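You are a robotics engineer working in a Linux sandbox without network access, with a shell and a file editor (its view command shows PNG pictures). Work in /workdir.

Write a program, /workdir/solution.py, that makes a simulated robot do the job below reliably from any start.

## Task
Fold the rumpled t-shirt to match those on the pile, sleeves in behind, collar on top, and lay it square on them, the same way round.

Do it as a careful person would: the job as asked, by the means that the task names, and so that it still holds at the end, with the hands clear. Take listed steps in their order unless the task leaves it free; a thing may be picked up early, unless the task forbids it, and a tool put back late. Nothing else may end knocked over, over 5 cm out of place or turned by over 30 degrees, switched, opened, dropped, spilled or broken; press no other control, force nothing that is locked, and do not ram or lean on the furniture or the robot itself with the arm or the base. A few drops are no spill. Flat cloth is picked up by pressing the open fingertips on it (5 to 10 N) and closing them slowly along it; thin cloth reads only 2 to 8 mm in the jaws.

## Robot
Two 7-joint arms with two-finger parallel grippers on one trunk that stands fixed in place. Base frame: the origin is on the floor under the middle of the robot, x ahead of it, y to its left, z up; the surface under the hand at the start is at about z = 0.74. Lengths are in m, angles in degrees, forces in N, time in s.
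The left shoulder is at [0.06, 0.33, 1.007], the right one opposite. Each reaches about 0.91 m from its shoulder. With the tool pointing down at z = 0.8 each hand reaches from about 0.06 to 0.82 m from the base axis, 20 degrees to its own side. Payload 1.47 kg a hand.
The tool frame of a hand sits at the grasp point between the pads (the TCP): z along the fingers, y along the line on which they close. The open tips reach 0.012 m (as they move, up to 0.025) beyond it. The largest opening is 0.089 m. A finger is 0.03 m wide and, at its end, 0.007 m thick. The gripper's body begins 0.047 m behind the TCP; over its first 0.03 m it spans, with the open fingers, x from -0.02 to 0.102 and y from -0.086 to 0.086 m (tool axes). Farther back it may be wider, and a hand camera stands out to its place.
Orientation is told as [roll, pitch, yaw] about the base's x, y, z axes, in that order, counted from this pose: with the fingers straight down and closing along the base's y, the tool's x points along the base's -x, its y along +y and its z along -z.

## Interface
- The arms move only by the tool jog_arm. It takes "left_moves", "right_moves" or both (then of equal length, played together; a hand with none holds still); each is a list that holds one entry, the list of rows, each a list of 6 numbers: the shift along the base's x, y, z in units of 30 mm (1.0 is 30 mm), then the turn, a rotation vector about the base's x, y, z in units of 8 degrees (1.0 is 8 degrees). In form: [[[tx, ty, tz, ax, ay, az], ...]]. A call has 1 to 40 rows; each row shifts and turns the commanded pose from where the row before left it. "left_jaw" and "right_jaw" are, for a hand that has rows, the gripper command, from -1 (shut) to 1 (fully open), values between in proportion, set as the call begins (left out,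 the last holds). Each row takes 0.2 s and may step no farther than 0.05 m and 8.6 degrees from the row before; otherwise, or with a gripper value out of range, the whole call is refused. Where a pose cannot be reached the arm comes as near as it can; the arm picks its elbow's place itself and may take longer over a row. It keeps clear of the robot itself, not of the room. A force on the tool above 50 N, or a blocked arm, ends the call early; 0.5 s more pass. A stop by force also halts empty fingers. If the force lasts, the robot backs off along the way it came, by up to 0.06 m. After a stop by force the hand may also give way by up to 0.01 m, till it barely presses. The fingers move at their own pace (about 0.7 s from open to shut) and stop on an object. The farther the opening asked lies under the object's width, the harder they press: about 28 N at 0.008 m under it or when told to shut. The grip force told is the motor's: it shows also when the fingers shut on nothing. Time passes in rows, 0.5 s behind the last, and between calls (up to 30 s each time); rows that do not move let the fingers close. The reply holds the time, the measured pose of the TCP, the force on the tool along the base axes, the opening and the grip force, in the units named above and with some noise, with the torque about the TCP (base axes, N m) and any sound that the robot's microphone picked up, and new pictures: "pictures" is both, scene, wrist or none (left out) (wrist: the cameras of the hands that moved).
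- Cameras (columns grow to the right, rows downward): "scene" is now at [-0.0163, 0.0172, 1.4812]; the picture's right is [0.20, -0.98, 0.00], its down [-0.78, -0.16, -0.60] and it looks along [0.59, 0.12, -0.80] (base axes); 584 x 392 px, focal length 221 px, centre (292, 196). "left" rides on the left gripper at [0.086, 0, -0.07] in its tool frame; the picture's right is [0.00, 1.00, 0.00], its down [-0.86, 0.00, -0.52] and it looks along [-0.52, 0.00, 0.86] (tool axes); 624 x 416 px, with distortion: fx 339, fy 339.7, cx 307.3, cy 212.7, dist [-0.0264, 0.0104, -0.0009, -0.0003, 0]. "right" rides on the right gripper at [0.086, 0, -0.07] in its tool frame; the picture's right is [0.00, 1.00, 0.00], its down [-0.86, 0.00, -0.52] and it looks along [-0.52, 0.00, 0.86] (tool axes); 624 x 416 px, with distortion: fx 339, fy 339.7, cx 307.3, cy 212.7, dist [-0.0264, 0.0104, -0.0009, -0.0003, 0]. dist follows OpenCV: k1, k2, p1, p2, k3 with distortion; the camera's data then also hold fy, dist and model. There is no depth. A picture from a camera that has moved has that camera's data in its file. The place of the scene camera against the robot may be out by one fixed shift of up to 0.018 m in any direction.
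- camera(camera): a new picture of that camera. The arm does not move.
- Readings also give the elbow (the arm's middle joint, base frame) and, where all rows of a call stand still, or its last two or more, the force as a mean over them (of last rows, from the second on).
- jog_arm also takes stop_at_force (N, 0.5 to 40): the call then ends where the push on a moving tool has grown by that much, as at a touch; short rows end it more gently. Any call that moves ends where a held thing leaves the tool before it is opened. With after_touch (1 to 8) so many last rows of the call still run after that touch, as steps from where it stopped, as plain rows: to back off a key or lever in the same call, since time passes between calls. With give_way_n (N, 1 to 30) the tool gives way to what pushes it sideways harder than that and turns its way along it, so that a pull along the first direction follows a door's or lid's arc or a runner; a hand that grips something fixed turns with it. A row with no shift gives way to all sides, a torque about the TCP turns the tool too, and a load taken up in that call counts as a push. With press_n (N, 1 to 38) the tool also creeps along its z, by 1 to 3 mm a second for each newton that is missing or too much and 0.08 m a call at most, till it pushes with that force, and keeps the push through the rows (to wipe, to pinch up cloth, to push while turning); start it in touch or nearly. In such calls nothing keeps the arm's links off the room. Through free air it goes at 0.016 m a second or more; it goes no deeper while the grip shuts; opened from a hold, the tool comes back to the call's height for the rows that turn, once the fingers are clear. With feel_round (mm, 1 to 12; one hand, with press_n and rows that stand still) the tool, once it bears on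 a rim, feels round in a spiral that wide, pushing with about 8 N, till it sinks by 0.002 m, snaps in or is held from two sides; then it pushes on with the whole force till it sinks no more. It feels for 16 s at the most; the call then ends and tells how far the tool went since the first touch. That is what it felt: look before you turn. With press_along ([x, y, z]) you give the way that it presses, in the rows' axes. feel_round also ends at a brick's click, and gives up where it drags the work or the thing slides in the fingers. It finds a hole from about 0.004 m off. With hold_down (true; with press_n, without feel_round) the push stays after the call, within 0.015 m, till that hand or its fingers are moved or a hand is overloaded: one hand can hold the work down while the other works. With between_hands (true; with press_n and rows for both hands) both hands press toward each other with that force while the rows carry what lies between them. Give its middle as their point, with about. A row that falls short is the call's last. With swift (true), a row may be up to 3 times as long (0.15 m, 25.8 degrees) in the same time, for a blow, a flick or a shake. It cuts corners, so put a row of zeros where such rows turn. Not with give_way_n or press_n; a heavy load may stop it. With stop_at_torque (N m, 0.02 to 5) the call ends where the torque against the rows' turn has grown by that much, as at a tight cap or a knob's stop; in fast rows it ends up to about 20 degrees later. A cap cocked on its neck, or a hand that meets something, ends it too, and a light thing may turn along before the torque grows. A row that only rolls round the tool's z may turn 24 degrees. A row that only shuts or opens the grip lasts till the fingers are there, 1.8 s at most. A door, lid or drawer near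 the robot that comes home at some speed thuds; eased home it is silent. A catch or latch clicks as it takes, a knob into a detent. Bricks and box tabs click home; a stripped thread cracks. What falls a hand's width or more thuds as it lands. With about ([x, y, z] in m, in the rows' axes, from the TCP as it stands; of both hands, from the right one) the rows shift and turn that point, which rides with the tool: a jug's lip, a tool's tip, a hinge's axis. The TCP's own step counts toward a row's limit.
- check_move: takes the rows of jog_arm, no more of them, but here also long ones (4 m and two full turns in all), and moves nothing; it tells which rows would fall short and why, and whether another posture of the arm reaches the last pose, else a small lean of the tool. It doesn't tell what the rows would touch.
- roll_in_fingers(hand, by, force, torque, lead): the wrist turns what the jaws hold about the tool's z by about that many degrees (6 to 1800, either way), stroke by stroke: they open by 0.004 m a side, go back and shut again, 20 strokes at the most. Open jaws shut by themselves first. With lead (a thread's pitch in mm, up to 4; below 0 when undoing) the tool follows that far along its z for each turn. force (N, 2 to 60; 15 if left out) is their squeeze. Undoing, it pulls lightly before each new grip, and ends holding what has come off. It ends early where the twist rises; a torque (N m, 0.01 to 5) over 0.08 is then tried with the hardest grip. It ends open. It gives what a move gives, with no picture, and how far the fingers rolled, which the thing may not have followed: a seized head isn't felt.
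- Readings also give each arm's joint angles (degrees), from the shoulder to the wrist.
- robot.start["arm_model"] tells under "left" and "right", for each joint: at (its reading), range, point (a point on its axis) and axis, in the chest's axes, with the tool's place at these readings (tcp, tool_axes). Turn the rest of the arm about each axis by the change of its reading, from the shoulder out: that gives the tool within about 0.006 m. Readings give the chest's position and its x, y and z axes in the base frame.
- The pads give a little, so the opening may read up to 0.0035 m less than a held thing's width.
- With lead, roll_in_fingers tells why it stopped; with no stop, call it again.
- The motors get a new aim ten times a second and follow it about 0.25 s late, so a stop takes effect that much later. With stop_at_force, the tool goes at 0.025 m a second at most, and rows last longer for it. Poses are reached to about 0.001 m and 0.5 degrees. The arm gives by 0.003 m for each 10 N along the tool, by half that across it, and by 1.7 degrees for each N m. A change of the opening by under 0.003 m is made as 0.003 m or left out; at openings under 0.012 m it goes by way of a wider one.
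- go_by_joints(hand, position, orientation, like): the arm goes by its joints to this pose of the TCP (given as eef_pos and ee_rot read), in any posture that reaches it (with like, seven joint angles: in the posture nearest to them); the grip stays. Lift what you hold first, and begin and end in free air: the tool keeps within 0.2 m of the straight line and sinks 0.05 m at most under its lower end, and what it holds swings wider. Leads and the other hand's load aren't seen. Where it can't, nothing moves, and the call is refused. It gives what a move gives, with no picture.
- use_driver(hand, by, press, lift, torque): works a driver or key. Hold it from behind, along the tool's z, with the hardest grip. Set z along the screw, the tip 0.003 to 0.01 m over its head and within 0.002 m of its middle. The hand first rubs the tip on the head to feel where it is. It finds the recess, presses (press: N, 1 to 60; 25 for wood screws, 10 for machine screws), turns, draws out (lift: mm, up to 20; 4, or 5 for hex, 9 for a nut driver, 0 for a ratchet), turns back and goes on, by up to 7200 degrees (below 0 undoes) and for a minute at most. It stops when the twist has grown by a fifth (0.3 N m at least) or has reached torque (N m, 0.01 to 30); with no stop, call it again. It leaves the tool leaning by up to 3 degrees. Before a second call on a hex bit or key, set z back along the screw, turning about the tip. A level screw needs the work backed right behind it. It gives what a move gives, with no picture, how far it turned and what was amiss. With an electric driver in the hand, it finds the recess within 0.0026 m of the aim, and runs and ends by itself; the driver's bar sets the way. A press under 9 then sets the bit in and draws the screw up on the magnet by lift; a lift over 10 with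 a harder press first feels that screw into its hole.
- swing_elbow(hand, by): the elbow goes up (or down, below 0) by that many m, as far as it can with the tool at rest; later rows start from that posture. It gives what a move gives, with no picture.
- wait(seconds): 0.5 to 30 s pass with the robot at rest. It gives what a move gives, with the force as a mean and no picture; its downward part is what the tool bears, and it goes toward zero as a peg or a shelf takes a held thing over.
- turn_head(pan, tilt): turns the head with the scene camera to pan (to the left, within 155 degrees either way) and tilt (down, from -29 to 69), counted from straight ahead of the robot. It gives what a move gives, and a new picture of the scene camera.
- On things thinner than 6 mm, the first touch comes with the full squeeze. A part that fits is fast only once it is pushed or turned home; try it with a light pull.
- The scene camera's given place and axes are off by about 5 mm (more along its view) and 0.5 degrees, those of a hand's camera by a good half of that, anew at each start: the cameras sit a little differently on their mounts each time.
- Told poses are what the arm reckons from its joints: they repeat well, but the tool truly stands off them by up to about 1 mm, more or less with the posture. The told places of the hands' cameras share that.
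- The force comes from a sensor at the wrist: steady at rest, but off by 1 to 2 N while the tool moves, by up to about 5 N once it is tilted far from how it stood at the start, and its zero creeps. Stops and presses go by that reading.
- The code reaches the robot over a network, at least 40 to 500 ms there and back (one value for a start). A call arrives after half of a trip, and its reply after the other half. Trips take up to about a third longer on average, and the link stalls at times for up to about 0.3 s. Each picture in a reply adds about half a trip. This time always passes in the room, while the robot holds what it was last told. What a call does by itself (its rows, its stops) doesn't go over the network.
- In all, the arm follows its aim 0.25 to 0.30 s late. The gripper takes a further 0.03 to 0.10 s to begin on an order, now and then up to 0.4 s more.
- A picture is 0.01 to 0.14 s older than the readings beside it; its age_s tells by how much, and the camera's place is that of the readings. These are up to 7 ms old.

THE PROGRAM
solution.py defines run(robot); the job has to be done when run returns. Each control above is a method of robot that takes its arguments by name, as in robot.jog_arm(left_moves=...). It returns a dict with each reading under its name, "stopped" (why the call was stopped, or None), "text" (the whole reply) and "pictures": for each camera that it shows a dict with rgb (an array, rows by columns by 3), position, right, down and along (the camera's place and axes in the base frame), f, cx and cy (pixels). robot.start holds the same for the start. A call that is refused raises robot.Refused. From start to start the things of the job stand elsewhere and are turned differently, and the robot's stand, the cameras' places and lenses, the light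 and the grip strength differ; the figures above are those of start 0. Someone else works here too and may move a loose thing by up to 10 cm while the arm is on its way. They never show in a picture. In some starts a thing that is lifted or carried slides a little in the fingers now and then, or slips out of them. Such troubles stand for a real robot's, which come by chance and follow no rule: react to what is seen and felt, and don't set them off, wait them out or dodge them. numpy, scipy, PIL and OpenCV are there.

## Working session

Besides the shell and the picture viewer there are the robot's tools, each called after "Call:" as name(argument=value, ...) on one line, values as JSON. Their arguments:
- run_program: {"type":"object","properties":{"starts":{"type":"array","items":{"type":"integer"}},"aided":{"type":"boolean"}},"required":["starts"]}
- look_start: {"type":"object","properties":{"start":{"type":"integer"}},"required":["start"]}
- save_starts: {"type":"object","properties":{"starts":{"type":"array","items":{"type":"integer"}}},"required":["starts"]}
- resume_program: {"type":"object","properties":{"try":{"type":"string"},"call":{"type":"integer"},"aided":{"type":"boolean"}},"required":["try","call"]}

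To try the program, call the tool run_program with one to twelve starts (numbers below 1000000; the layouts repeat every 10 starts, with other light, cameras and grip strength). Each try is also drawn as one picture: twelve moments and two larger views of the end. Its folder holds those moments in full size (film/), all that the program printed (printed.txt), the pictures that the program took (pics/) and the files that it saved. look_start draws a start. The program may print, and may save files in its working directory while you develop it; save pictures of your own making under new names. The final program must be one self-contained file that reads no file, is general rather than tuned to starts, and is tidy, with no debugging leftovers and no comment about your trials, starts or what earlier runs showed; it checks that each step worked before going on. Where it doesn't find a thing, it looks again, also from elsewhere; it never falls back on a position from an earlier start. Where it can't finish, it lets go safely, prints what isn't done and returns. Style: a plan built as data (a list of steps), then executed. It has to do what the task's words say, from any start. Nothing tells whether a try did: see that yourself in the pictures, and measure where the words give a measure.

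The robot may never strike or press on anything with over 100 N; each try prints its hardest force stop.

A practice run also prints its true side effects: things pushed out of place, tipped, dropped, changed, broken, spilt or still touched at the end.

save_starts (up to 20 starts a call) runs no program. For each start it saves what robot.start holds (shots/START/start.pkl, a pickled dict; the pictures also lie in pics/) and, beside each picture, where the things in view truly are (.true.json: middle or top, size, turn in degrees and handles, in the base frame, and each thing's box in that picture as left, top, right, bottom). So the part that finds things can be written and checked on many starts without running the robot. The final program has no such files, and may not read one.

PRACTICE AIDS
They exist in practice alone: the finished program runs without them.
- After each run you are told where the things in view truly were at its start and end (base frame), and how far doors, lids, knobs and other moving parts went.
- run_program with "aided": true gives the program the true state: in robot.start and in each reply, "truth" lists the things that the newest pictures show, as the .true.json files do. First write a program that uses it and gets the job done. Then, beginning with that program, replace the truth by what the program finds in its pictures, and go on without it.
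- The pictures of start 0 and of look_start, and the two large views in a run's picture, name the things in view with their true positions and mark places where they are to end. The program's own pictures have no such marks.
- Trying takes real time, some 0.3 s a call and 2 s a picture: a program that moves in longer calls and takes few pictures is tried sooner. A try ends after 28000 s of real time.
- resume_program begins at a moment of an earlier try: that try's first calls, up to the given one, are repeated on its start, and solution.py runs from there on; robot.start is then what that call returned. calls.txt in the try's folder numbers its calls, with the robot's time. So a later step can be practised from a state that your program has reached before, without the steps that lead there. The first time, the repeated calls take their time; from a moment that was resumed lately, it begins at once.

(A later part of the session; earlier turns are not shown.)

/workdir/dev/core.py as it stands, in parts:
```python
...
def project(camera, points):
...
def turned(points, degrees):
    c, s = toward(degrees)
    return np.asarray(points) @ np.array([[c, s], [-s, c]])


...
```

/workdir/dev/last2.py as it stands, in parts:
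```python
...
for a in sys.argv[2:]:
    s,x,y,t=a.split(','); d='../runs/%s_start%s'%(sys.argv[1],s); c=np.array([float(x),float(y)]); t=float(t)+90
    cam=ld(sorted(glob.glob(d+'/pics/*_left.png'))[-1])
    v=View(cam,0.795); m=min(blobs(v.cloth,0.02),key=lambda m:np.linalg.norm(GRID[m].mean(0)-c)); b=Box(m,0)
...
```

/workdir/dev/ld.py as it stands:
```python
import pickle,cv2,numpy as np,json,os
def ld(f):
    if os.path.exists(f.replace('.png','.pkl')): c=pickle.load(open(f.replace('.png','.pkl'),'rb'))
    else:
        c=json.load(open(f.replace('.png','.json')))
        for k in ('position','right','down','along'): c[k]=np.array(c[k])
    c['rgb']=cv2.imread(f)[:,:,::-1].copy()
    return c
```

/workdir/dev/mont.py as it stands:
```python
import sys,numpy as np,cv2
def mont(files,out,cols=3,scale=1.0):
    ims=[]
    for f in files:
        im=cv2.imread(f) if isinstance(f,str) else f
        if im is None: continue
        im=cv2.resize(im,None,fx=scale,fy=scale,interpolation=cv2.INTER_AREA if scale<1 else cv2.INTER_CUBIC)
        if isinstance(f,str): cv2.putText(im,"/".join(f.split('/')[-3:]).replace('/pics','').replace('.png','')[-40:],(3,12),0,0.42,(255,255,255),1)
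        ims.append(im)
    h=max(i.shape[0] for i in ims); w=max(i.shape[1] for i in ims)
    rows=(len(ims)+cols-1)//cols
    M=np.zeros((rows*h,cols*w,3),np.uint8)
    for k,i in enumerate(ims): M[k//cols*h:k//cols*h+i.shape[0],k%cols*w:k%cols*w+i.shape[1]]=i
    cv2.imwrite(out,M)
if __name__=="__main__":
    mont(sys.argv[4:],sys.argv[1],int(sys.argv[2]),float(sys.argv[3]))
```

View /tmp/m.png

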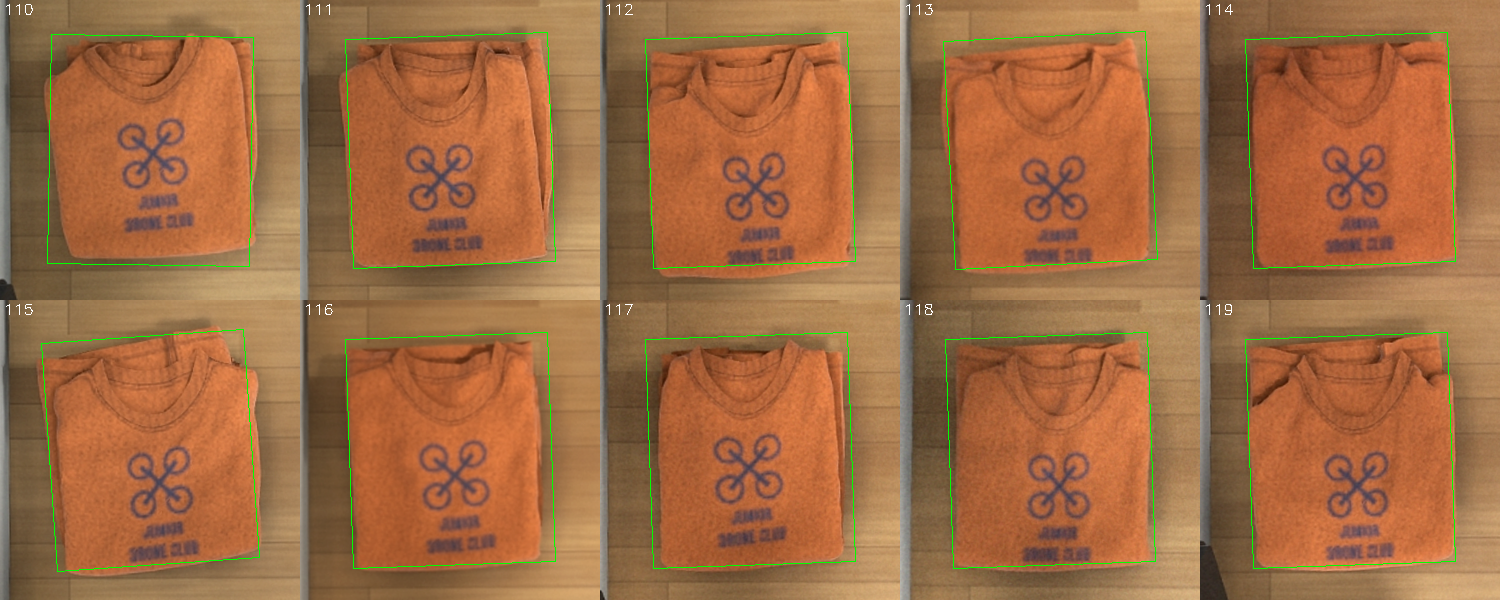

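View /workdir/runs/059_start110/film.png

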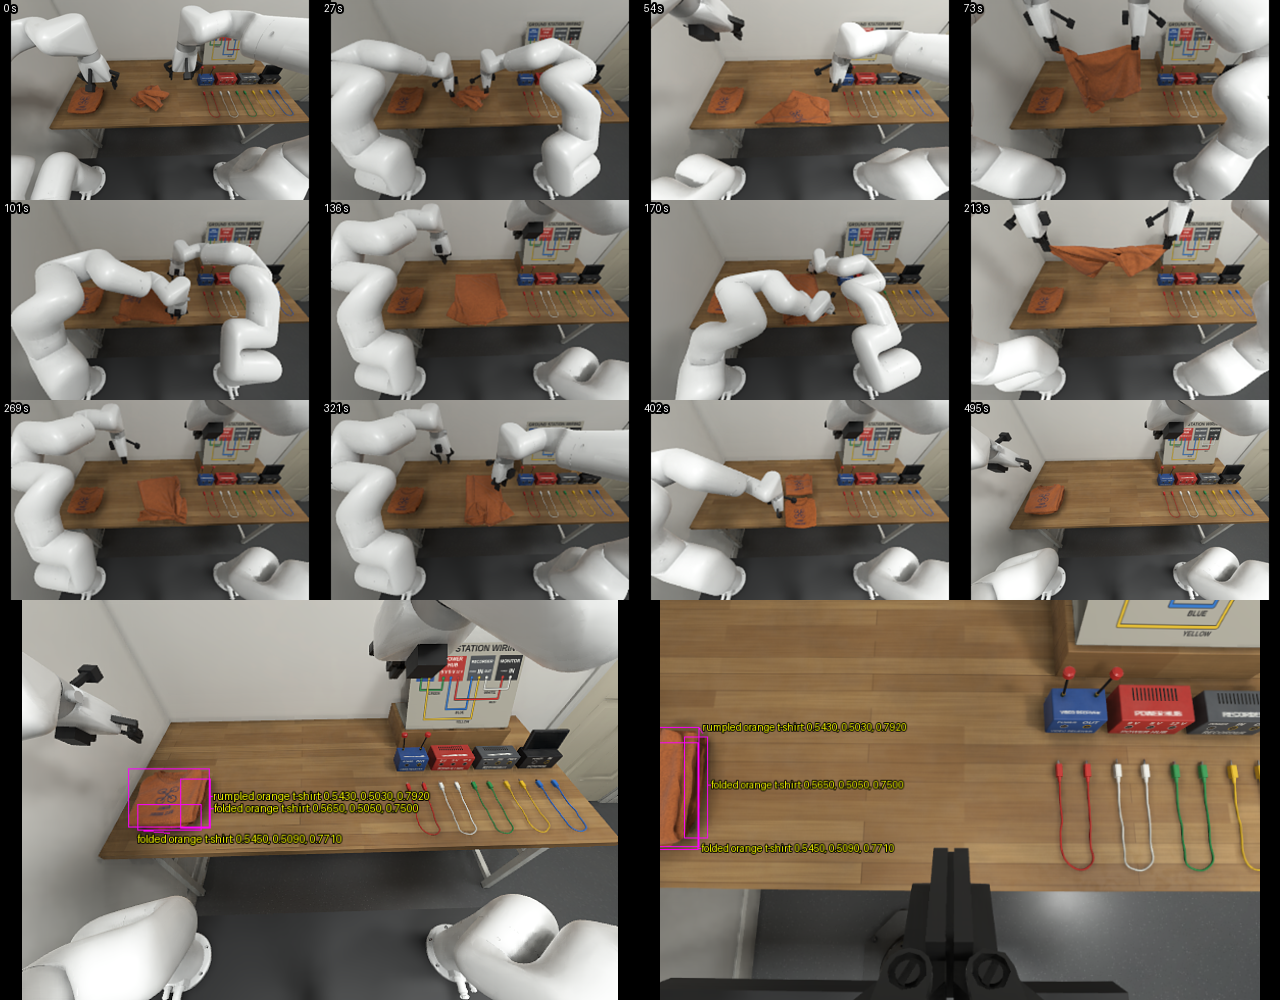

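```bash
cd /workdir/dev; cat > last3.py <<'EOF'
import sys,glob
from core import *
from ld import ld
from mont import mont
ims=[]; px=480
for a in sys.argv[2:]:
    s,x,y,t=a.split(','); d='../runs/%s_start%s'%(sys.argv[1],s); c=np.array([float(x),float(y)]); t=float(t)+90
    cam=ld(sorted(glob.glob(d+'/pics/*_left.png'))[-1])
    g=np.linspace(0.16,-0.16,px); L=np.dstack([g[:,None]+0*g,g[None]+0*g[:,None]])
    W=turned(L.reshape(-1,2),t).reshape(px,px,2)+c
    P=np.dstack([W,np.full((px,px),0.797)])
    u,w=project(cam,P); im=cv2.remap(cam['rgb'][:,:,::-1].copy(),u,w,cv2.INTER_CUBIC)
    im=np.clip(im*(210/np.percentile(im[...,2],90)),0,255).astype(np.uint8)
    for k,col in ((0,(0,255,0)),(-0.025,(255,255,0)),(0.025,(255,255,0))):
        r=np.array([[1,1],[1,-1],[-1,-1],[-1,1]])*(np.array([0.122,0.1075])+k); cv2.polylines(im,[np.round((0.16-r[:,::-1])/0.32*px).astype(np.int32)],True,col,1)
    cv2.putText(im,s,(3,14),0,0.5,(255,255,255),1); ims.append(im)
mont(ims,'/tmp/m.png',3)
EOF
python3 last3.py 059 112,.455,.510,-88 113,.460,.409,-87 115,.499,.358,-86 117,.511,.610,-88 119,.403,.358,-88 111,.610,.611,-88; cp /tmp/m.png /tmp/m3.png; for s in 110 112 115; do echo == $s; cat ../runs/059_start$s/printed.txt; done; wc ../solution.py
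```

```text
== 110
Could not fold the right side in; starting afresh.
Done: the shirt lies folded on the pile.
== 112
While trying to slide the pile up to the shirt: a move ended early (stopped in row 19 (left hand): the force on the tool passed its limit at 50 N (the readings are from after the stop); the commanded pose is now the measured one).
Done: the shirt lies folded on the pile.
== 115
While trying to fold the collar end over: a move ended early (stopped in row 4 (left hand): the held thing left the tool; the commanded pose is now the measured one).
Done: the shirt lies folded on the pile.
 1104  7194 56548 ../solution.py
```

View /tmp/m3.png

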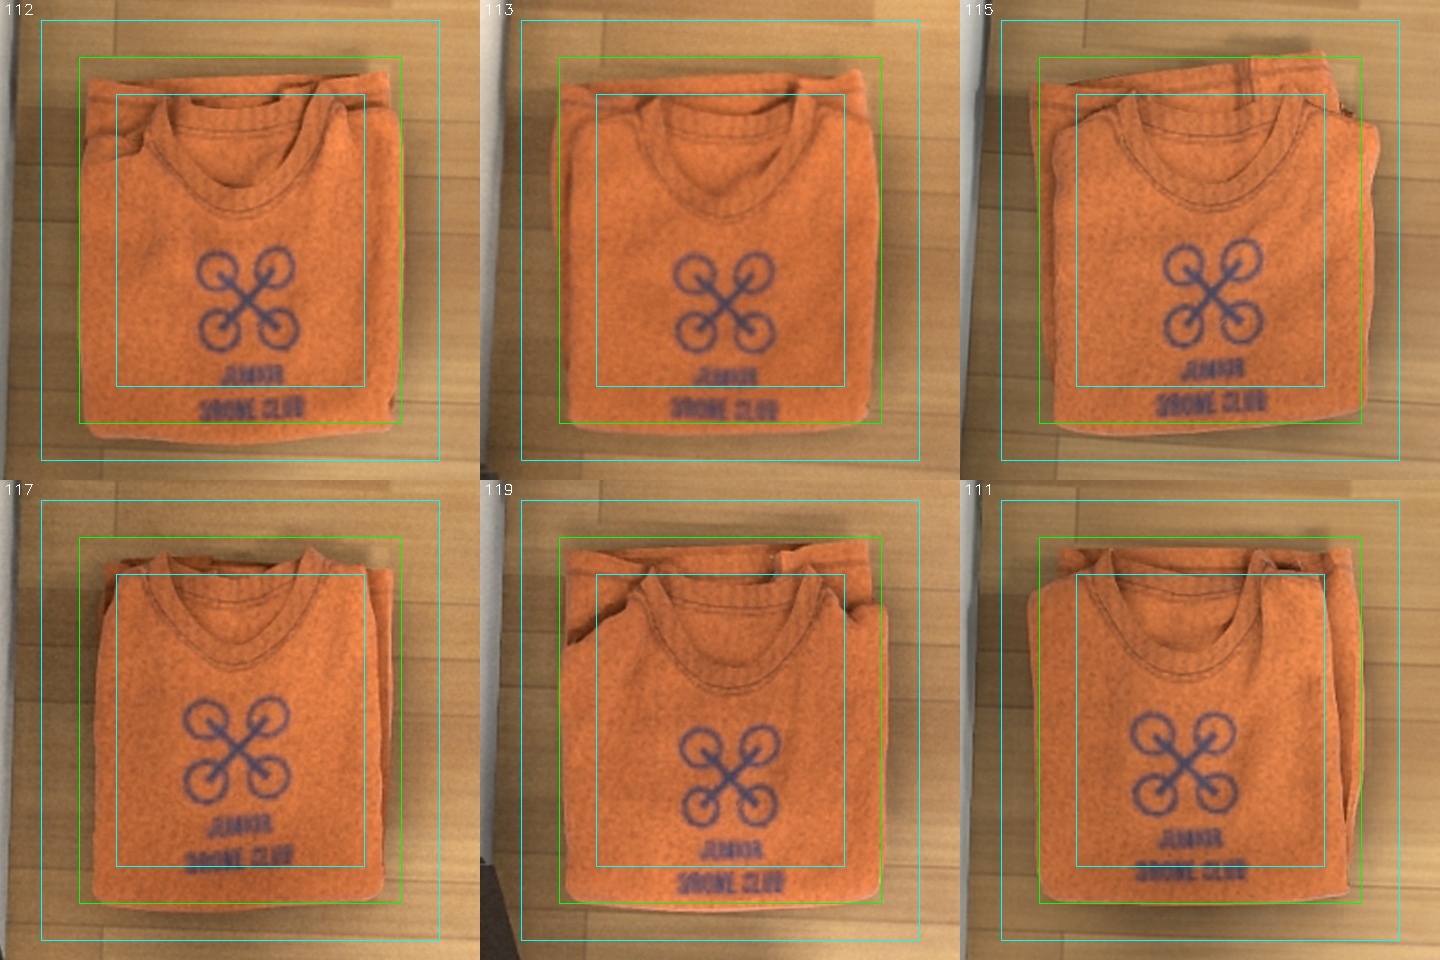

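```bash
cd /workdir; sed -n 1,560p solution.py
```

```text
"""Folds a rumpled t-shirt like those on the pile and lays it square on them.

The shirt is lifted and laid down until it lies flat and face down; then its sides and its collar end are folded over.
The pile stands by a wall, where only one arm gets at it, so it is slid up to the folded shirt, takes it, and is slid back.
All is seen with the hands' cameras. PLAN, at the end, lists the steps, each with the check that it has to pass.
"""
import math
from collections import namedtuple
from contextlib import suppress
from functools import partial
from itertools import cycle

import cv2
import numpy as np
from scipy import ndimage
from scipy.spatial.transform import Rotation

HANDS = ("left", "right")
SIDE = {"left": 1, "right": -1}
TABLE = 0.74                # height of the table top
JAW_SPAN = 0.089
UP = np.array([0, 0, 1.0, 0, 0, 0])
DOWNWARD = [0, 0, -1]
TURN = np.array([0, 0, 0, 1.0, 0, 0])
TOOL_DOWN = np.diag([-1.0, 1.0, -1.0])
WRIST_BACK, WRIST_ASIDE = 0.247, 0.076   # where the wrist's middle lies from the TCP
ARM_SPAN = 0.626            # shoulder to wrist, a little short of a straight arm
RES = 0.002                 # cell of the table map
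MAP_X, MAP_Y = 1.1, 0.9     # its far left corner
MAP_SHAPE = (500, 750)


class Trouble(Exception):
    """A step did not work out."""


class NoWay(Trouble):
    """The arms cannot take a route; they have not moved."""


# ---------------------------------------------------------------- geometry

def unit(v):
    return np.asarray(v, float) / max(np.linalg.norm(v), 1e-9)


def heading(v):
    return math.degrees(math.atan2(v[1], v[0]))


def wrapped(degrees):
    return (degrees + 180) % 360 - 180


def toward(degrees):
    return np.array([math.cos(math.radians(degrees)), math.sin(math.radians(degrees))])


def pose(xy, z, yaw, lean=(0, 0)):
    """A hand's pose: place, turn about the fingers, and the way and angle by which they lean."""
    return np.array([xy[0], xy[1], z, yaw, lean[0], lean[1]], float)


def rotation(p):
    zero = np.zeros_like(p[..., 3])
    return (Rotation.from_rotvec(np.stack([p[..., 5], -p[..., 4], zero], -1), degrees=True)
            * Rotation.from_rotvec(np.stack([zero, zero, p[..., 3]], -1), degrees=True))


def jaw(width):
    return float(np.clip(2 * width / JAW_SPAN - 1, -1, 1))


def subdivide(routes, stride, twist):
    """Cuts the hands' lists of poses into equally many steps no longer than stride and twist."""
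    steps = {h: [r[0]] for h, r in routes.items()}
    for goals in list(zip(*routes.values()))[1:]:
        legs = {h: goal - steps[h][-1] for h, goal in zip(routes, goals)}
        longest = max(max(np.linalg.norm(d[:3]) / stride, (abs(d[3]) * 1.05 + np.linalg.norm(d[4:])) / twist) for d in legs.values())
        count = max(1, math.ceil(longest - 0.01))
        for h, d in legs.items():
            steps[h] += [steps[h][-1] + d * (i + 1) / count for i in range(count)]
    return {h: np.array(s) for h, s in steps.items()}


class Arm:
    """Kinematics of one arm, to tell what it reaches and where its links will go. Joints come in batches."""

    GIRTH = np.array([0.06, 0.065, 0.055, 0.05, 0.05, 0.06, 0.055, 0.05, 0.05, 0.025, 0.03, 0.03])
    WALL_GAP = np.array([0.055] * 5 + [0.02] * 7)
    HAND = np.array([[0, 0, -0.09], [0.085, 0, -0.063], [0, 0.056, -0.068], [0, -0.056, -0.068]])

    def __init__(self, hand, start):
        model, chest = start["arm_model"][hand], np.array(start["chest position"])
        self.hand = hand
        self.at = np.radians(model["at"])
        self.points = np.array(model["point"]) + chest
        self.axes = np.array([unit(a) for a in model["axis"]])
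        self.tcp = np.array(model["tcp"]) + chest
        self.tool = np.array(model["tool_axes"]).T
        self.range = np.radians(model["range"])
        self.shoulder = self.points[0]

    def forward(self, q):
        turn, shift, points, axes = np.tile(np.eye(3), (len(q), 1, 1)), np.zeros((len(q), 3)), [], []
        for point, axis, angle in zip(self.points, self.axes, (q - self.at).T):
            points.append(turn @ point + shift)
            axes.append(turn @ axis)
            turn = turn @ Rotation.from_rotvec(np.outer(angle, axis)).as_matrix()
            shift = points[-1] - turn @ point
        return turn @ self.tcp + shift, turn @ self.tool, np.stack(points, 1), np.stack(axes, 1)

    def follow(self, q, poses, swing=None, rounds=2):
        """The joints that reach the poses from q by the least change, or with the elbow swung that far to the left."""
        want = rotation(poses).as_matrix() @ TOOL_DOWN
        for _ in range(rounds):
            tcp, tool, points, axes = self.forward(q)
            error = np.c_[poses[:, :3] - tcp, Rotation.from_matrix(want @ tool.swapaxes(1, 2)).as_rotvec()]
            columns = np.dstack([np.cross(axes, tcp[:, None] - points), axes])
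            inverse = columns @ np.linalg.inv(columns.swapaxes(1, 2) @ columns + 1e-4 * np.eye(6))
            step = (inverse @ error[..., None])[..., 0]
            if swing is not None:
                left = np.cross([0, 0, 1.0], unit(poses[0, :3] - self.shoulder))
                pull = np.cross(axes, points[:, 3:4] - points) @ left * (np.arange(7) < 3)
                pull = pull - (inverse @ columns.swapaxes(1, 2) @ pull[..., None])[..., 0]
                step += pull * 25 * (swing - (points[:, 3] - self.shoulder) @ left)[:, None]
            q = q + step * np.minimum(1, 0.3 / (np.abs(step).max(1, keepdims=True) + 1e-9))
        return q

    def postures(self, poses, swing):
        bearing, side = math.radians(heading(poses[0, :2] - self.shoulder[:2])), SIDE[self.hand]
        q = np.array([[-side * bearing, -0.4, 0, 1.9, 0, 1.3, side * (math.radians(p[3] - 180) - bearing)] for p in poses])
        return self.follow(self.follow(q, poses, rounds=10), poses, swing, rounds=30)

    def body(self, q):
        """Middles of the balls (radii: GIRTH) that stand for the arm, and the TCP."""
        tcp, tool, points, _ = self.forward(q)
        elbow, wrist, flange = points[:, 3], points[:, 5], points[:, 6]
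        links = [(elbow + self.shoulder) / 2, *(elbow + (wrist - elbow) * f for f in (0, 0.25, 0.5, 0.75, 1)), (wrist + flange) / 2, flange]
        return np.concatenate([np.stack(links, 1), tcp[:, None] + self.HAND @ tool.swapaxes(1, 2)], 1), tcp

    def risk(self, q, wall):
        """How far each posture comes into the margins of wall, table, head and joint limits, in cm or the like."""
        balls = self.body(q)[0]
        mast = np.linalg.norm(balls[..., :2] - [-0.03, 0], axis=2) - self.GIRTH - 0.1
        room = np.minimum.reduce([wall - self.WALL_GAP - balls[..., 1] - self.GIRTH, 4 * (balls[..., 2] - self.GIRTH - TABLE - 0.005), mast])
        play = np.minimum(q - self.range[:, 0], self.range[:, 1] - q).min(1)
        return 100 * np.maximum(-room.min(1), 0) + 20 * np.maximum(0.2 - play, 0)

    def reaches(self, p):
        fingers = rotation(p).apply([0, 0, -1.0])
        wrist = p[:3] - WRIST_BACK * fingers - self.shoulder
        along = wrist @ fingers
        return math.hypot(along, np.linalg.norm(wrist - along * fingers) - WRIST_ASIDE) < ARM_SPAN

    def eased(self, p):
        """That pose, leaning outward no more than the reach demands."""
        step = pose((0, 0), 0, 0, 3 * unit(p[:2] - self.shoulder[:2]))
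        while not self.reaches(p) and np.linalg.norm(p[4:]) < 73:
            p = p + step
        return p

    def leaning(self, xy, z, yaw, least=0):
        return self.eased(pose(xy, z, yaw, least * unit(np.asarray(xy) - self.shoulder[:2])))

    def holding(self, xy, z, yaw):
        """The pose that has the fingertips at that place."""
        p = self.leaning(xy, z + 0.02, yaw)
        p[:3] = np.r_[xy, z] - rotation(p).apply([0, 0, -0.02])
        return p

    def pinch_pose(self, xy, closing, width, least=0, z=TABLE):
        """Pose with both fingertips level on the surface at xy, closing about along that heading."""
        out = np.asarray(xy) - self.shoulder[:2]
        options = [(abs(off) + angle * 0.7, off, angle) for off in range(-80, 81, 10) for angle in range(least, 46, 5)]
        for _, off, angle in sorted(options):
            yaw = closing + off - 90
            way = toward(yaw) * np.sign(toward(yaw) @ out)
            sin, cos = math.sin(math.radians(angle)), math.cos(math.radians(angle))
            tip = 0.025 - 0.013 * (width / JAW_SPAN) ** 3
            p = pose(xy - way * (0.02 * sin - 0.008 * (angle > 0) * cos), z + tip * cos + 0.009 * sin, yaw, way * angle)
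            if self.reaches(p) and self.reaches(p + UP * 0.06):
                break
        return p


def plan(arms, routes, wall, joints, either_way=True):
    """Picks for each hand the way round of the tool and the first posture that keep its route clearest, also of the other arm.

    Returns the risk that remains, and for each hand the turn to add to its route and the joints to start from.
    """
    steps, options = subdivide(routes, 0.06, 12), {}
    for h, route in steps.items():
        arm = arms[h]
        neutral = 180 + heading(route[:, :2].mean(0) - arm.shoulder[:2])
        first = 180 * math.floor((neutral - (route[:, 3].min() + route[:, 3].max()) / 2) / 180)
        turns, swings = (g.ravel() for g in np.meshgrid([first, first + 180] if either_way else [0], [0, -0.05, 0.05, -0.1, 0.1, -0.16, 0.16]))
        q = begin = arm.postures(route[0] + np.outer(turns, TURN), swings)
        risk = np.max([arm.risk(joints[h] + (q - joints[h]) * f, wall) for f in (0.35, 0.7)], 0)
        awkward, balls = np.zeros(len(q)), []
        for p in route:
            q = arm.follow(q, p + np.outer(turns, TURN))
            body, tcp = arm.body(q)
            risk = np.maximum(risk, arm.risk(q, wall) + 1000 * np.maximum(np.linalg.norm(tcp - p[:3], axis=1) - 0.004, 0))
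            awkward = np.maximum(awkward, 0.1 * (q[:, 2] ** 2 + q[:, 4] ** 2) + 0.05 * q[:, 6] ** 2)
            balls.append(body)
        options[h] = turns, begin, risk, awkward, np.stack(balls, 1)
    idle = lambda h: ([0], [joints[h]], np.zeros(1), np.zeros(1), arms[h].body(joints[h][None])[0][None])
    left, right = (options.get(h) or idle(h) for h in HANDS)
    gap = np.array([(np.linalg.norm(balls[None, :, :, None] - right[4][:, :, None], axis=4) - Arm.GIRTH[:, None] - Arm.GIRTH).min((1, 2, 3))
                    for balls in left[4]])
    risk = left[2][:, None] + right[2] + 100 * np.maximum(0.04 - gap, 0)
    i, j = np.unravel_index(np.argmin(risk + left[3][:, None] + right[3] - 2 * np.minimum(gap, 0.15)), risk.shape)
    return risk[i, j], {h: (options[h][0][k], options[h][1][k]) for h, k in zip(HANDS, (i, j)) if h in options}


# ---------------------------------------------------------------- seeing

def to_cell(xy):
    xy = np.asarray(xy, float)
    return np.stack([(MAP_Y - xy[..., 1]) / RES, (MAP_X - xy[..., 0]) / RES], -1)


def to_place(cell):
    cell = np.asarray(cell, float)
    return np.stack([MAP_X - cell[..., 1] * RES, MAP_Y - cell[..., 0] * RES], -1)


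GRID = to_place(np.dstack(np.meshgrid(np.arange(MAP_SHAPE[1]), np.arange(MAP_SHAPE[0]))))


def project(camera, points):
    d = points - camera["position"]
    depth = np.maximum(d @ camera["along"], 1e-3)
    x, y = np.clip(d @ camera["right"] / depth, -3, 3), np.clip(d @ camera["down"] / depth, -3, 3)
    k1, k2, p1, p2, k3 = camera.get("dist", np.zeros(5))
    r = x * x + y * y
    grow = 1 + r * (k1 + r * (k2 + r * k3))
    x, y = x * grow + 2 * p1 * x * y + p2 * (r + 2 * x * x), y * grow + p1 * (r + 2 * y * y) + 2 * p2 * x * y
    return (camera["f"] * x + camera["cx"]).astype(np.float32), (camera.get("fy", camera["f"]) * y + camera["cy"]).astype(np.float32)


def disc(radius):
    n = 2 * int(round(radius / RES)) + 1
    return cv2.getStructuringElement(cv2.MORPH_ELLIPSE, (n, n))


def grown(mask, by):
    return (cv2.dilate if by > 0 else cv2.erode)(mask.astype(np.uint8), disc(abs(by))) > 0


def blobs(mask, least):
    """The connected parts of a mask that have at least that area, largest first."""
    labels, count = ndimage.label(mask)
    sizes = np.bincount(labels.ravel())[1:] * RES ** 2
    return [labels == i + 1 for i in np.argsort(-sizes) if sizes[i] >= least]


def area(mask):
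    return mask.sum() * RES ** 2


def outline(mask):
    contours = cv2.findContours(mask.astype(np.uint8), cv2.RETR_EXTERNAL, cv2.CHAIN_APPROX_NONE)[0]
    return to_place(max(contours, key=len)[:, 0])


class View:
    """One picture, mapped on the level plane at height z and sorted into wood, cloth and print."""

    def __init__(self, camera, z=TABLE + 0.005):
        self.camera = camera
        picture = cv2.GaussianBlur(camera["rgb"], (0, 0), 0.7).astype(np.float32) + 1
        r, g, b = np.moveaxis(picture, 2, 0)
        hue = (g - b) / np.maximum(r - b, 1)
        warm = (r > 1.1 * g) & (g > 1.25 * b) & (g > 35)
        wooden = warm & (hue > np.percentile(hue[warm], 85) - 0.1) if warm.sum() > 500 else np.ones_like(warm)
        picture *= np.array([165, 125, 75], np.float32) / np.median(picture[wooden], 0)
        u, v = project(camera, np.dstack([GRID, np.full(MAP_SHAPE, z)]))
        self.rgb = cv2.remap(picture, u, v, cv2.INTER_LINEAR)
        r, g, b = np.moveaxis(self.rgb, 2, 0)
        across, down = np.abs(u - camera["cx"]) / camera["f"], (v - camera["cy"]) / camera["f"]
        behind_fingers = (down > 0.08) & (across < 0.1 + 0.35 * down)
        self.seen = (r > 0) & ~behind_fingers
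        self.hue = (g - b) / np.maximum(r - b, 1)
        vivid = (r - b > 0.3 * r) & (r > 45)
        self.wood = vivid & (self.hue >= 0.45) & (self.hue < 0.72)
        orange = vivid & (self.hue < 0.45) & (self.hue > 0.2)
        orange = grown(grown(orange, -0.004), 0.006) & orange
        blue = (g - b < 0.22 * (r - b) + 2) & (r < 1.75 * g) & (r > 0.95 * g) & (g > 30) & (r > 1.1 * g)
        self.cloth = ndimage.binary_fill_holes(orange | (blue & grown(grown(orange, 0.016), -0.016))) & ~grown(grown(self.wood, -0.004), 0.004)
        inner, blueness = grown(self.cloth, -0.008), b / np.maximum(r, 1)
        self.print = inner & (blueness > np.median(blueness[inner]) + 0.1) & (self.hue < np.median(self.hue[inner]) - 0.03) if inner.any() else inner

    def creases(self, region):
        """The area of the shadows that ridges cast within a region of cloth."""
        inside = (region & grown(self.cloth, -0.014)).astype(np.float32)
        light = np.log(np.maximum(self.rgb[..., 0], 1)) * inside
        wide, narrow = (cv2.GaussianBlur(light, (0, 0), s) / np.maximum(cv2.GaussianBlur(inside, (0, 0), s), 1e-3) for s in (8, 1.5))
        return area((wide - narrow) * inside > 0.06)


def agreed(views, layer, slack=0):
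    """The cells that some view counts to that layer while no other view that sees them denies it."""
    layers = [getattr(view, layer) for view in views]
    return np.any(layers, 0) & np.all([grown(cells, slack) | ~view.seen for cells, view in zip(layers, views)], 0)


class Bench:
    """The table's front edge, the wall, the pile and the free room beside it."""

    def __init__(self, views):
        wood = np.any([grown(grown(v.wood | v.cloth, -0.008), 0.008) for v in views], 0)
        top = blobs(wood, 0.2)
        cloths = blobs(views[0].cloth, 0.012)
        if not top or not cloths:
            raise Trouble("the table with the shirts is not in view")
        top = top[0]
        pile = max(cloths, key=lambda m: area(m) / cv2.contourArea(cv2.convexHull(outline(m).astype(np.float32))) + 20 * area(m & views[0].print))
        self.pile_at = GRID[pile].mean(0)
        self.left = GRID[pile][:, 1].min()
        columns = top[:, (GRID[0, :, 1] < self.left) & (GRID[0, :, 1] > self.left - 0.6)]
        self.front = np.median([GRID[c, 0, 0].min() for c in columns.T if c.any()])
        rows = top[np.abs(GRID[:, 0, 0] - self.pile_at[0]) < 0.1]
        self.wall = np.median([GRID[0, r, 1].max() for r in rows if r.any()])
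        strip = (GRID[..., 0] > self.front + 0.04) & (GRID[..., 0] < self.front + 0.45) & (GRID[..., 1] < self.left - 0.05)
        clutter = strip & np.all([~grown(v.wood | grown(v.cloth, 0.01), 0.002) for v in views], 0)
        self.right = max([GRID[m][:, 1].max() for m in blobs(clutter, 2e-4)], default=self.left - 0.75)
        self.middle = (self.left + self.right) / 2


# The flat shirt's half outline (across, up from the hem) and the names of its corners
HALF = {"hem": (0.172, 0), "armpit": (0.172, 0.287), "cuff": (0.213, 0.275), "tip": (0.268, 0.372), "shoulder": (0.16, 0.432), "neck": (0.057, 0.484)}
SHAPE = np.array([(v, u) for u, v in HALF.values()] + [(0.473, 0)] + [(v, -u) for u, v in reversed(HALF.values())])


def spaced(polygon, step):
    closed = np.r_[polygon, polygon[:1]]
    along = np.r_[0, np.cumsum(np.linalg.norm(np.diff(closed, axis=0), axis=1))]
    at = np.arange(0, along[-1], step)
    return np.c_[np.interp(at, along, closed[:, 0]), np.interp(at, along, closed[:, 1])]


def turned(points, degrees):
    c, s = toward(degrees)
    return np.asarray(points) @ np.array([[c, s], [-s, c]])


def drawn(polygon):
    return cv2.fillPoly(np.zeros(MAP_SHAPE, np.uint8), [np.round(to_cell(polygon) * 8).astype(np.int32)], 1, shift=3) > 0


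class Fit:
    """The flat shirt's outline, laid and gently bent onto a mask. Its own x runs from hem to neck."""

    KNOTS = np.array([(v, u) for v in np.linspace(0, 0.48, 5) for u in np.linspace(-0.26, 0.26, 5)])

    def __init__(self, mask, angle, left=1, right=-1):
        self.shape = np.clip(SHAPE, [0, right], [1, left])
        model, edge = spaced(self.shape, 0.012), spaced(outline(mask), 0.012)
        self.angle, self.origin = angle, edge.mean(0) - turned(model.mean(0), angle)
        self.bend = np.zeros((len(self.KNOTS), 2))
        for stiffness in (1e3,) * 8 + (30, 30, 10, 10, 3, 3, 1, 1, 1, 1):
            gaps = np.linalg.norm(self.place(model)[:, None] - edge, axis=2)
            own, seen = np.r_[model, model[gaps.argmin(0)]], np.r_[edge[gaps.argmin(1)], edge]
            weights = np.where((own[:, 0] > 0.255) & (np.abs(own[:, 1]) > 0.135), 0.3, 1)
            here, there = (np.average(points, 0, weights) for points in (own, seen))
            a, b = (own - here) * weights[:, None], seen - there
            self.angle = heading([(a * b).sum(), (a[:, 0] * b[:, 1] - a[:, 1] * b[:, 0]).sum()])
            self.origin = there - turned(here, self.angle)
            basis = self.basis(own)
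            self.bend = np.linalg.solve(basis.T @ basis + stiffness * np.eye(len(self.KNOTS)), basis.T @ (seen - self.rigid(own)))
        gaps = np.linalg.norm(self.place(model)[:, None] - edge, axis=2)
        self.miss = math.sqrt(np.mean(np.r_[gaps.min(0), gaps.min(1)] ** 2))
        self.warp = math.sqrt(np.mean((self.place(model) - self.rigid(model)) ** 2) * 2)
        flat = drawn(self.rigid(self.shape))
        self.overlap = (flat & mask).sum() / (flat | mask).sum()
        self.edge = outline(mask)

    @classmethod
    def best(cls, mask):
        return min((cls(mask, angle) for angle in range(0, 360, 30)), key=lambda f: f.miss + 0.3 * f.warp)

    def basis(self, own):
        return np.exp(-np.sum((np.asarray(own)[..., None, :] - self.KNOTS) ** 2, -1) / (2 * 0.11 ** 2))

    def rigid(self, own):
        return self.origin + turned(own, self.angle)

    def own(self, xy):
        return turned(xy - self.origin, -self.angle)

    def place(self, own):
        return self.rigid(own) + self.basis(own) @ self.bend

    def corner(self, name, side):
        """Where the outline juts out at that corner of the shirt; side is +1 for the left as seen from the hem."""
        u, v = HALF[name]
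        at = self.place([v, side * u])
        out = unit(at - self.place([v + (0.05 if name == "hem" else -0.02), side * (u - 0.05)]))
        near = self.edge[np.linalg.norm(self.edge - at, axis=1) < 0.05]
        return near[np.argmax(near @ out)] if len(near) else at

    def neck(self):
        """Where the middle of the neck lies, by the line of collar and shoulders."""
        own, across = self.own(self.edge), np.arange(-0.076, 0.077, RES)
        line = np.interp(np.abs(across), [0, 0.03, 0.057, 0.16], [0.468, 0.47, 0.484, 0.432])

        def misfit(shift):
            gaps = np.array([own[np.abs(own[:, 1] - y) < RES, 0].max(initial=0) for y in across + shift]) - line
            return np.mean(np.abs(gaps - np.polyval(np.polyfit(across, gaps, 1), across))) + 0.02 * abs(shift)

        return self.rigid([0.473, min(np.arange(-0.03, 0.031, RES), key=misfit)])

    def tip(self, side):
        """The outermost point of a sleeve, in the shirt's own axes."""
        own = self.own(self.edge)
        return own[np.argmax(side * own[:, 1] + 0.3 * own[:, 0] - (own[:, 0] < 0.28))]


class Box:
    """The rectangle that a folded shirt fills. Its own x runs between its sides, about along the given heading."""

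    def __init__(self, mask, angle):
        self.edge = outline(mask)
        angles = angle + np.arange(-30, 30.1, 0.5)
        span = lambda a: np.percentile(turned(self.edge, -a), [8, 92], axis=0)
        angle = min(angles, key=lambda a: np.ptp(span(a), axis=0).prod())
        x, y = (turned(self.edge, -angle) - span(angle).mean(0)).T
        sides = [(np.abs(x) <= 0.3 * np.ptp(x)) & (side * y >= 0) for side in (1, -1)]
        left, right = (heading([1, np.polyfit(x[side], y[side], 1)[0]]) for side in sides)
        self.angle, self.flare = angle + (left + right) / 2, (left - right) / 2
        self.size, self.middle = np.ptp(span(self.angle), axis=0), turned(span(self.angle).mean(0), self.angle)
        self.jut = np.abs(self.own(self.edge)).max(0) - self.size / 2

    def own(self, xy):
        return turned(xy - self.middle, -self.angle)

    def place(self, own):
        return self.middle + turned(own, self.angle)

    def region(self, margin):
        return drawn(self.place(np.array([[1, 1], [1, -1], [-1, -1], [-1, 1]]) * (self.size / 2 + margin)))


# ---------------------------------------------------------------- moving

def part(routes, first, last=None):
    return {h: r[first:last] for h, r in routes.items()}


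class Hands:
    """Both arms: planned routes, pinches and releases."""

    def __init__(self, robot):
        self.robot = robot
        self.now = robot.start
        self.arm = {h: Arm(h, robot.start) for h in HANDS}
        self.wall = 0.54   # the arms keep to the right of this until the wall has been seen
        self.yaw = {h: 180 for h in HANDS}

    def call(self, name, **arguments):
        try:
            reply = getattr(self.robot, name)(**arguments)
        except self.robot.Refused as refusal:
            self.now = {**self.now, **self.robot.wait(seconds=0.5)}
            raise Trouble(f"{name} was refused: {refusal}") from None
        self.now = {**self.now, **reply}
        return reply

    def pose(self, hand):
        turn = Rotation.from_euler("xyz", self.now[hand + "_ee_rot"], degrees=True)
        fingers = turn.apply([0, 0, -1.0])
        lean = unit(fingers[:2]) * math.degrees(math.acos(np.clip(-fingers[2], -1, 1)))
        yaw = (rotation(pose((0, 0), 0, 0, lean)).inv() * turn).as_rotvec(degrees=True)[2]
        place = self.now[hand + "_eef_pos"]
        return pose(place, place[2], self.yaw[hand] + wrapped(yaw - self.yaw[hand]), lean)

    def joints(self, hand):
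        return np.radians(self.now[hand + "_joint angles"])

    def holds(self, hand, least=0.0002):
        return least < self.now[hand + "_opening"] < 0.02

    def prepare(self, choices, either_way=True):
        """Picks the first of the routes that runs clear, and brings the hands to its head; returns it turned to suit."""
        least, best = math.inf, None
        for routes in choices:
            risk, postures = plan(self.arm, routes, self.wall, {h: self.joints(h) for h in HANDS}, either_way)
            if risk < least:
                least, best = risk, (routes, postures)
            if risk < 1.5:
                break
        routes, postures = best
        if least > 2.5 * len(routes):
            raise NoWay("the arms have no clear way for that")
        routes = {h: [p + TURN * postures[h][0] for p in r] for h, r in routes.items()}
        for h, (_, q) in postures.items():
            self.go_by_joints(h, routes[h][0], q)
        return routes

    def go_by_joints(self, hand, p, like):
        for _ in range(2):
            if np.abs(self.joints(hand) - like).max() > 0.25 or np.linalg.norm(self.pose(hand)[:3] - p[:3]) > 0.01:
                self.call("go_by_joints", hand=hand, position=p[:3].tolist(), like=np.degrees(like).tolist(),
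                          orientation=rotation(p).as_euler("xyz", degrees=True).tolist())
        self.yaw[hand] = p[3]

    def move(self, routes, jaws=None, speed=0.24, rest=0, pictures="none", **options):
        """Plays each hand's list of poses together, going on where a call falls short; speed is in m/s."""
        for _ in range(4):
            steps = subdivide({h: [self.pose(h), *r] for h, r in routes.items()}, speed * 0.2, 8.3 * np.clip(speed / 0.25, 1, 3))
            played = part(steps, 0, 41 - rest)
            rows = {h: np.c_[np.diff(s[:, :3], axis=0) / 0.03, (rotation(s[1:]) * rotation(s[:-1]).inv()).as_rotvec(degrees=True) / 8]
                    for h, s in played.items()}
            reply = self.call("jog_arm", **{h + "_moves": [r.tolist() + [[0.0] * 6] * rest] for h, r in rows.items()},
                              **{h + "_jaw": jaw(w) for h, w in (jaws or {}).items()}, swift=speed > 0.25, pictures=pictures, **options)
            gaps = np.max([np.linalg.norm(s[:, :3] - self.pose(h)[:3], axis=1) for h, s in played.items()], 0)
            done = len(gaps) - 1 if gaps[-1] < 0.012 else gaps.argmin()
            self.yaw.update({h: s[done, 3] for h, s in played.items()})
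            routes, speed = part(steps, done + 1), min(speed, 0.24)
            if reply["stopped"] or not all(len(r) for r in routes.values()):
                break
        return reply

    def reach(self, routes, jaws=None, **options):
        """A move that has to arrive."""
        reply = self.move(routes, jaws, **options)
        if reply["stopped"] or any(np.linalg.norm(self.pose(h)[:3] - r[-1][:3]) > 0.025 for h, r in routes.items()):
            raise Trouble(f"a move ended early ({reply['stopped'] or 'out of reach'})")
        return reply

    def carry(self, routes, **options):
        """A move through which the hands have to keep their hold."""
        reply = self.reach(routes, **options)
        if not all(self.holds(h) for h in routes):
            raise Trouble("the cloth is not in the fingers")
        return reply

    def stay(self, hands, rows, jaws=None, **options):
        return self.call("jog_arm", **{h + "_moves": [[[0.0] * 6] * rows] for h in hands},
                         **{h + "_jaw": jaw(w) for h, w in (jaws or {}).items()}, **options)

    def press(self, hands, force=6, jaws=None, **options):
        return self.stay(hands, 3, jaws, press_n=force, press_along=DOWNWARD, **options)

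    def pinch(self, hands):
        """Presses the open fingertips on the cloth and closes them along it; returns the hands that caught too little."""
        for _ in range(3):
            self.press(hands)
            if all(self.now[h + "_wrist_force"][2] > 2.5 for h in hands):
                break
        if self.press(hands, jaws={h: 0 for h in hands})["stopped"]:
            self.stay(hands, 4, {h: 0 for h in hands})
        return [h for h in hands if not self.holds(h, 0.0014)]


# ---------------------------------------------------------------- the job

NARROW, WIDE, WIDEST = 0.03, 0.045, 0.06   # openings for a pinch at a flat edge, on thick cloth and round a folded corner
```

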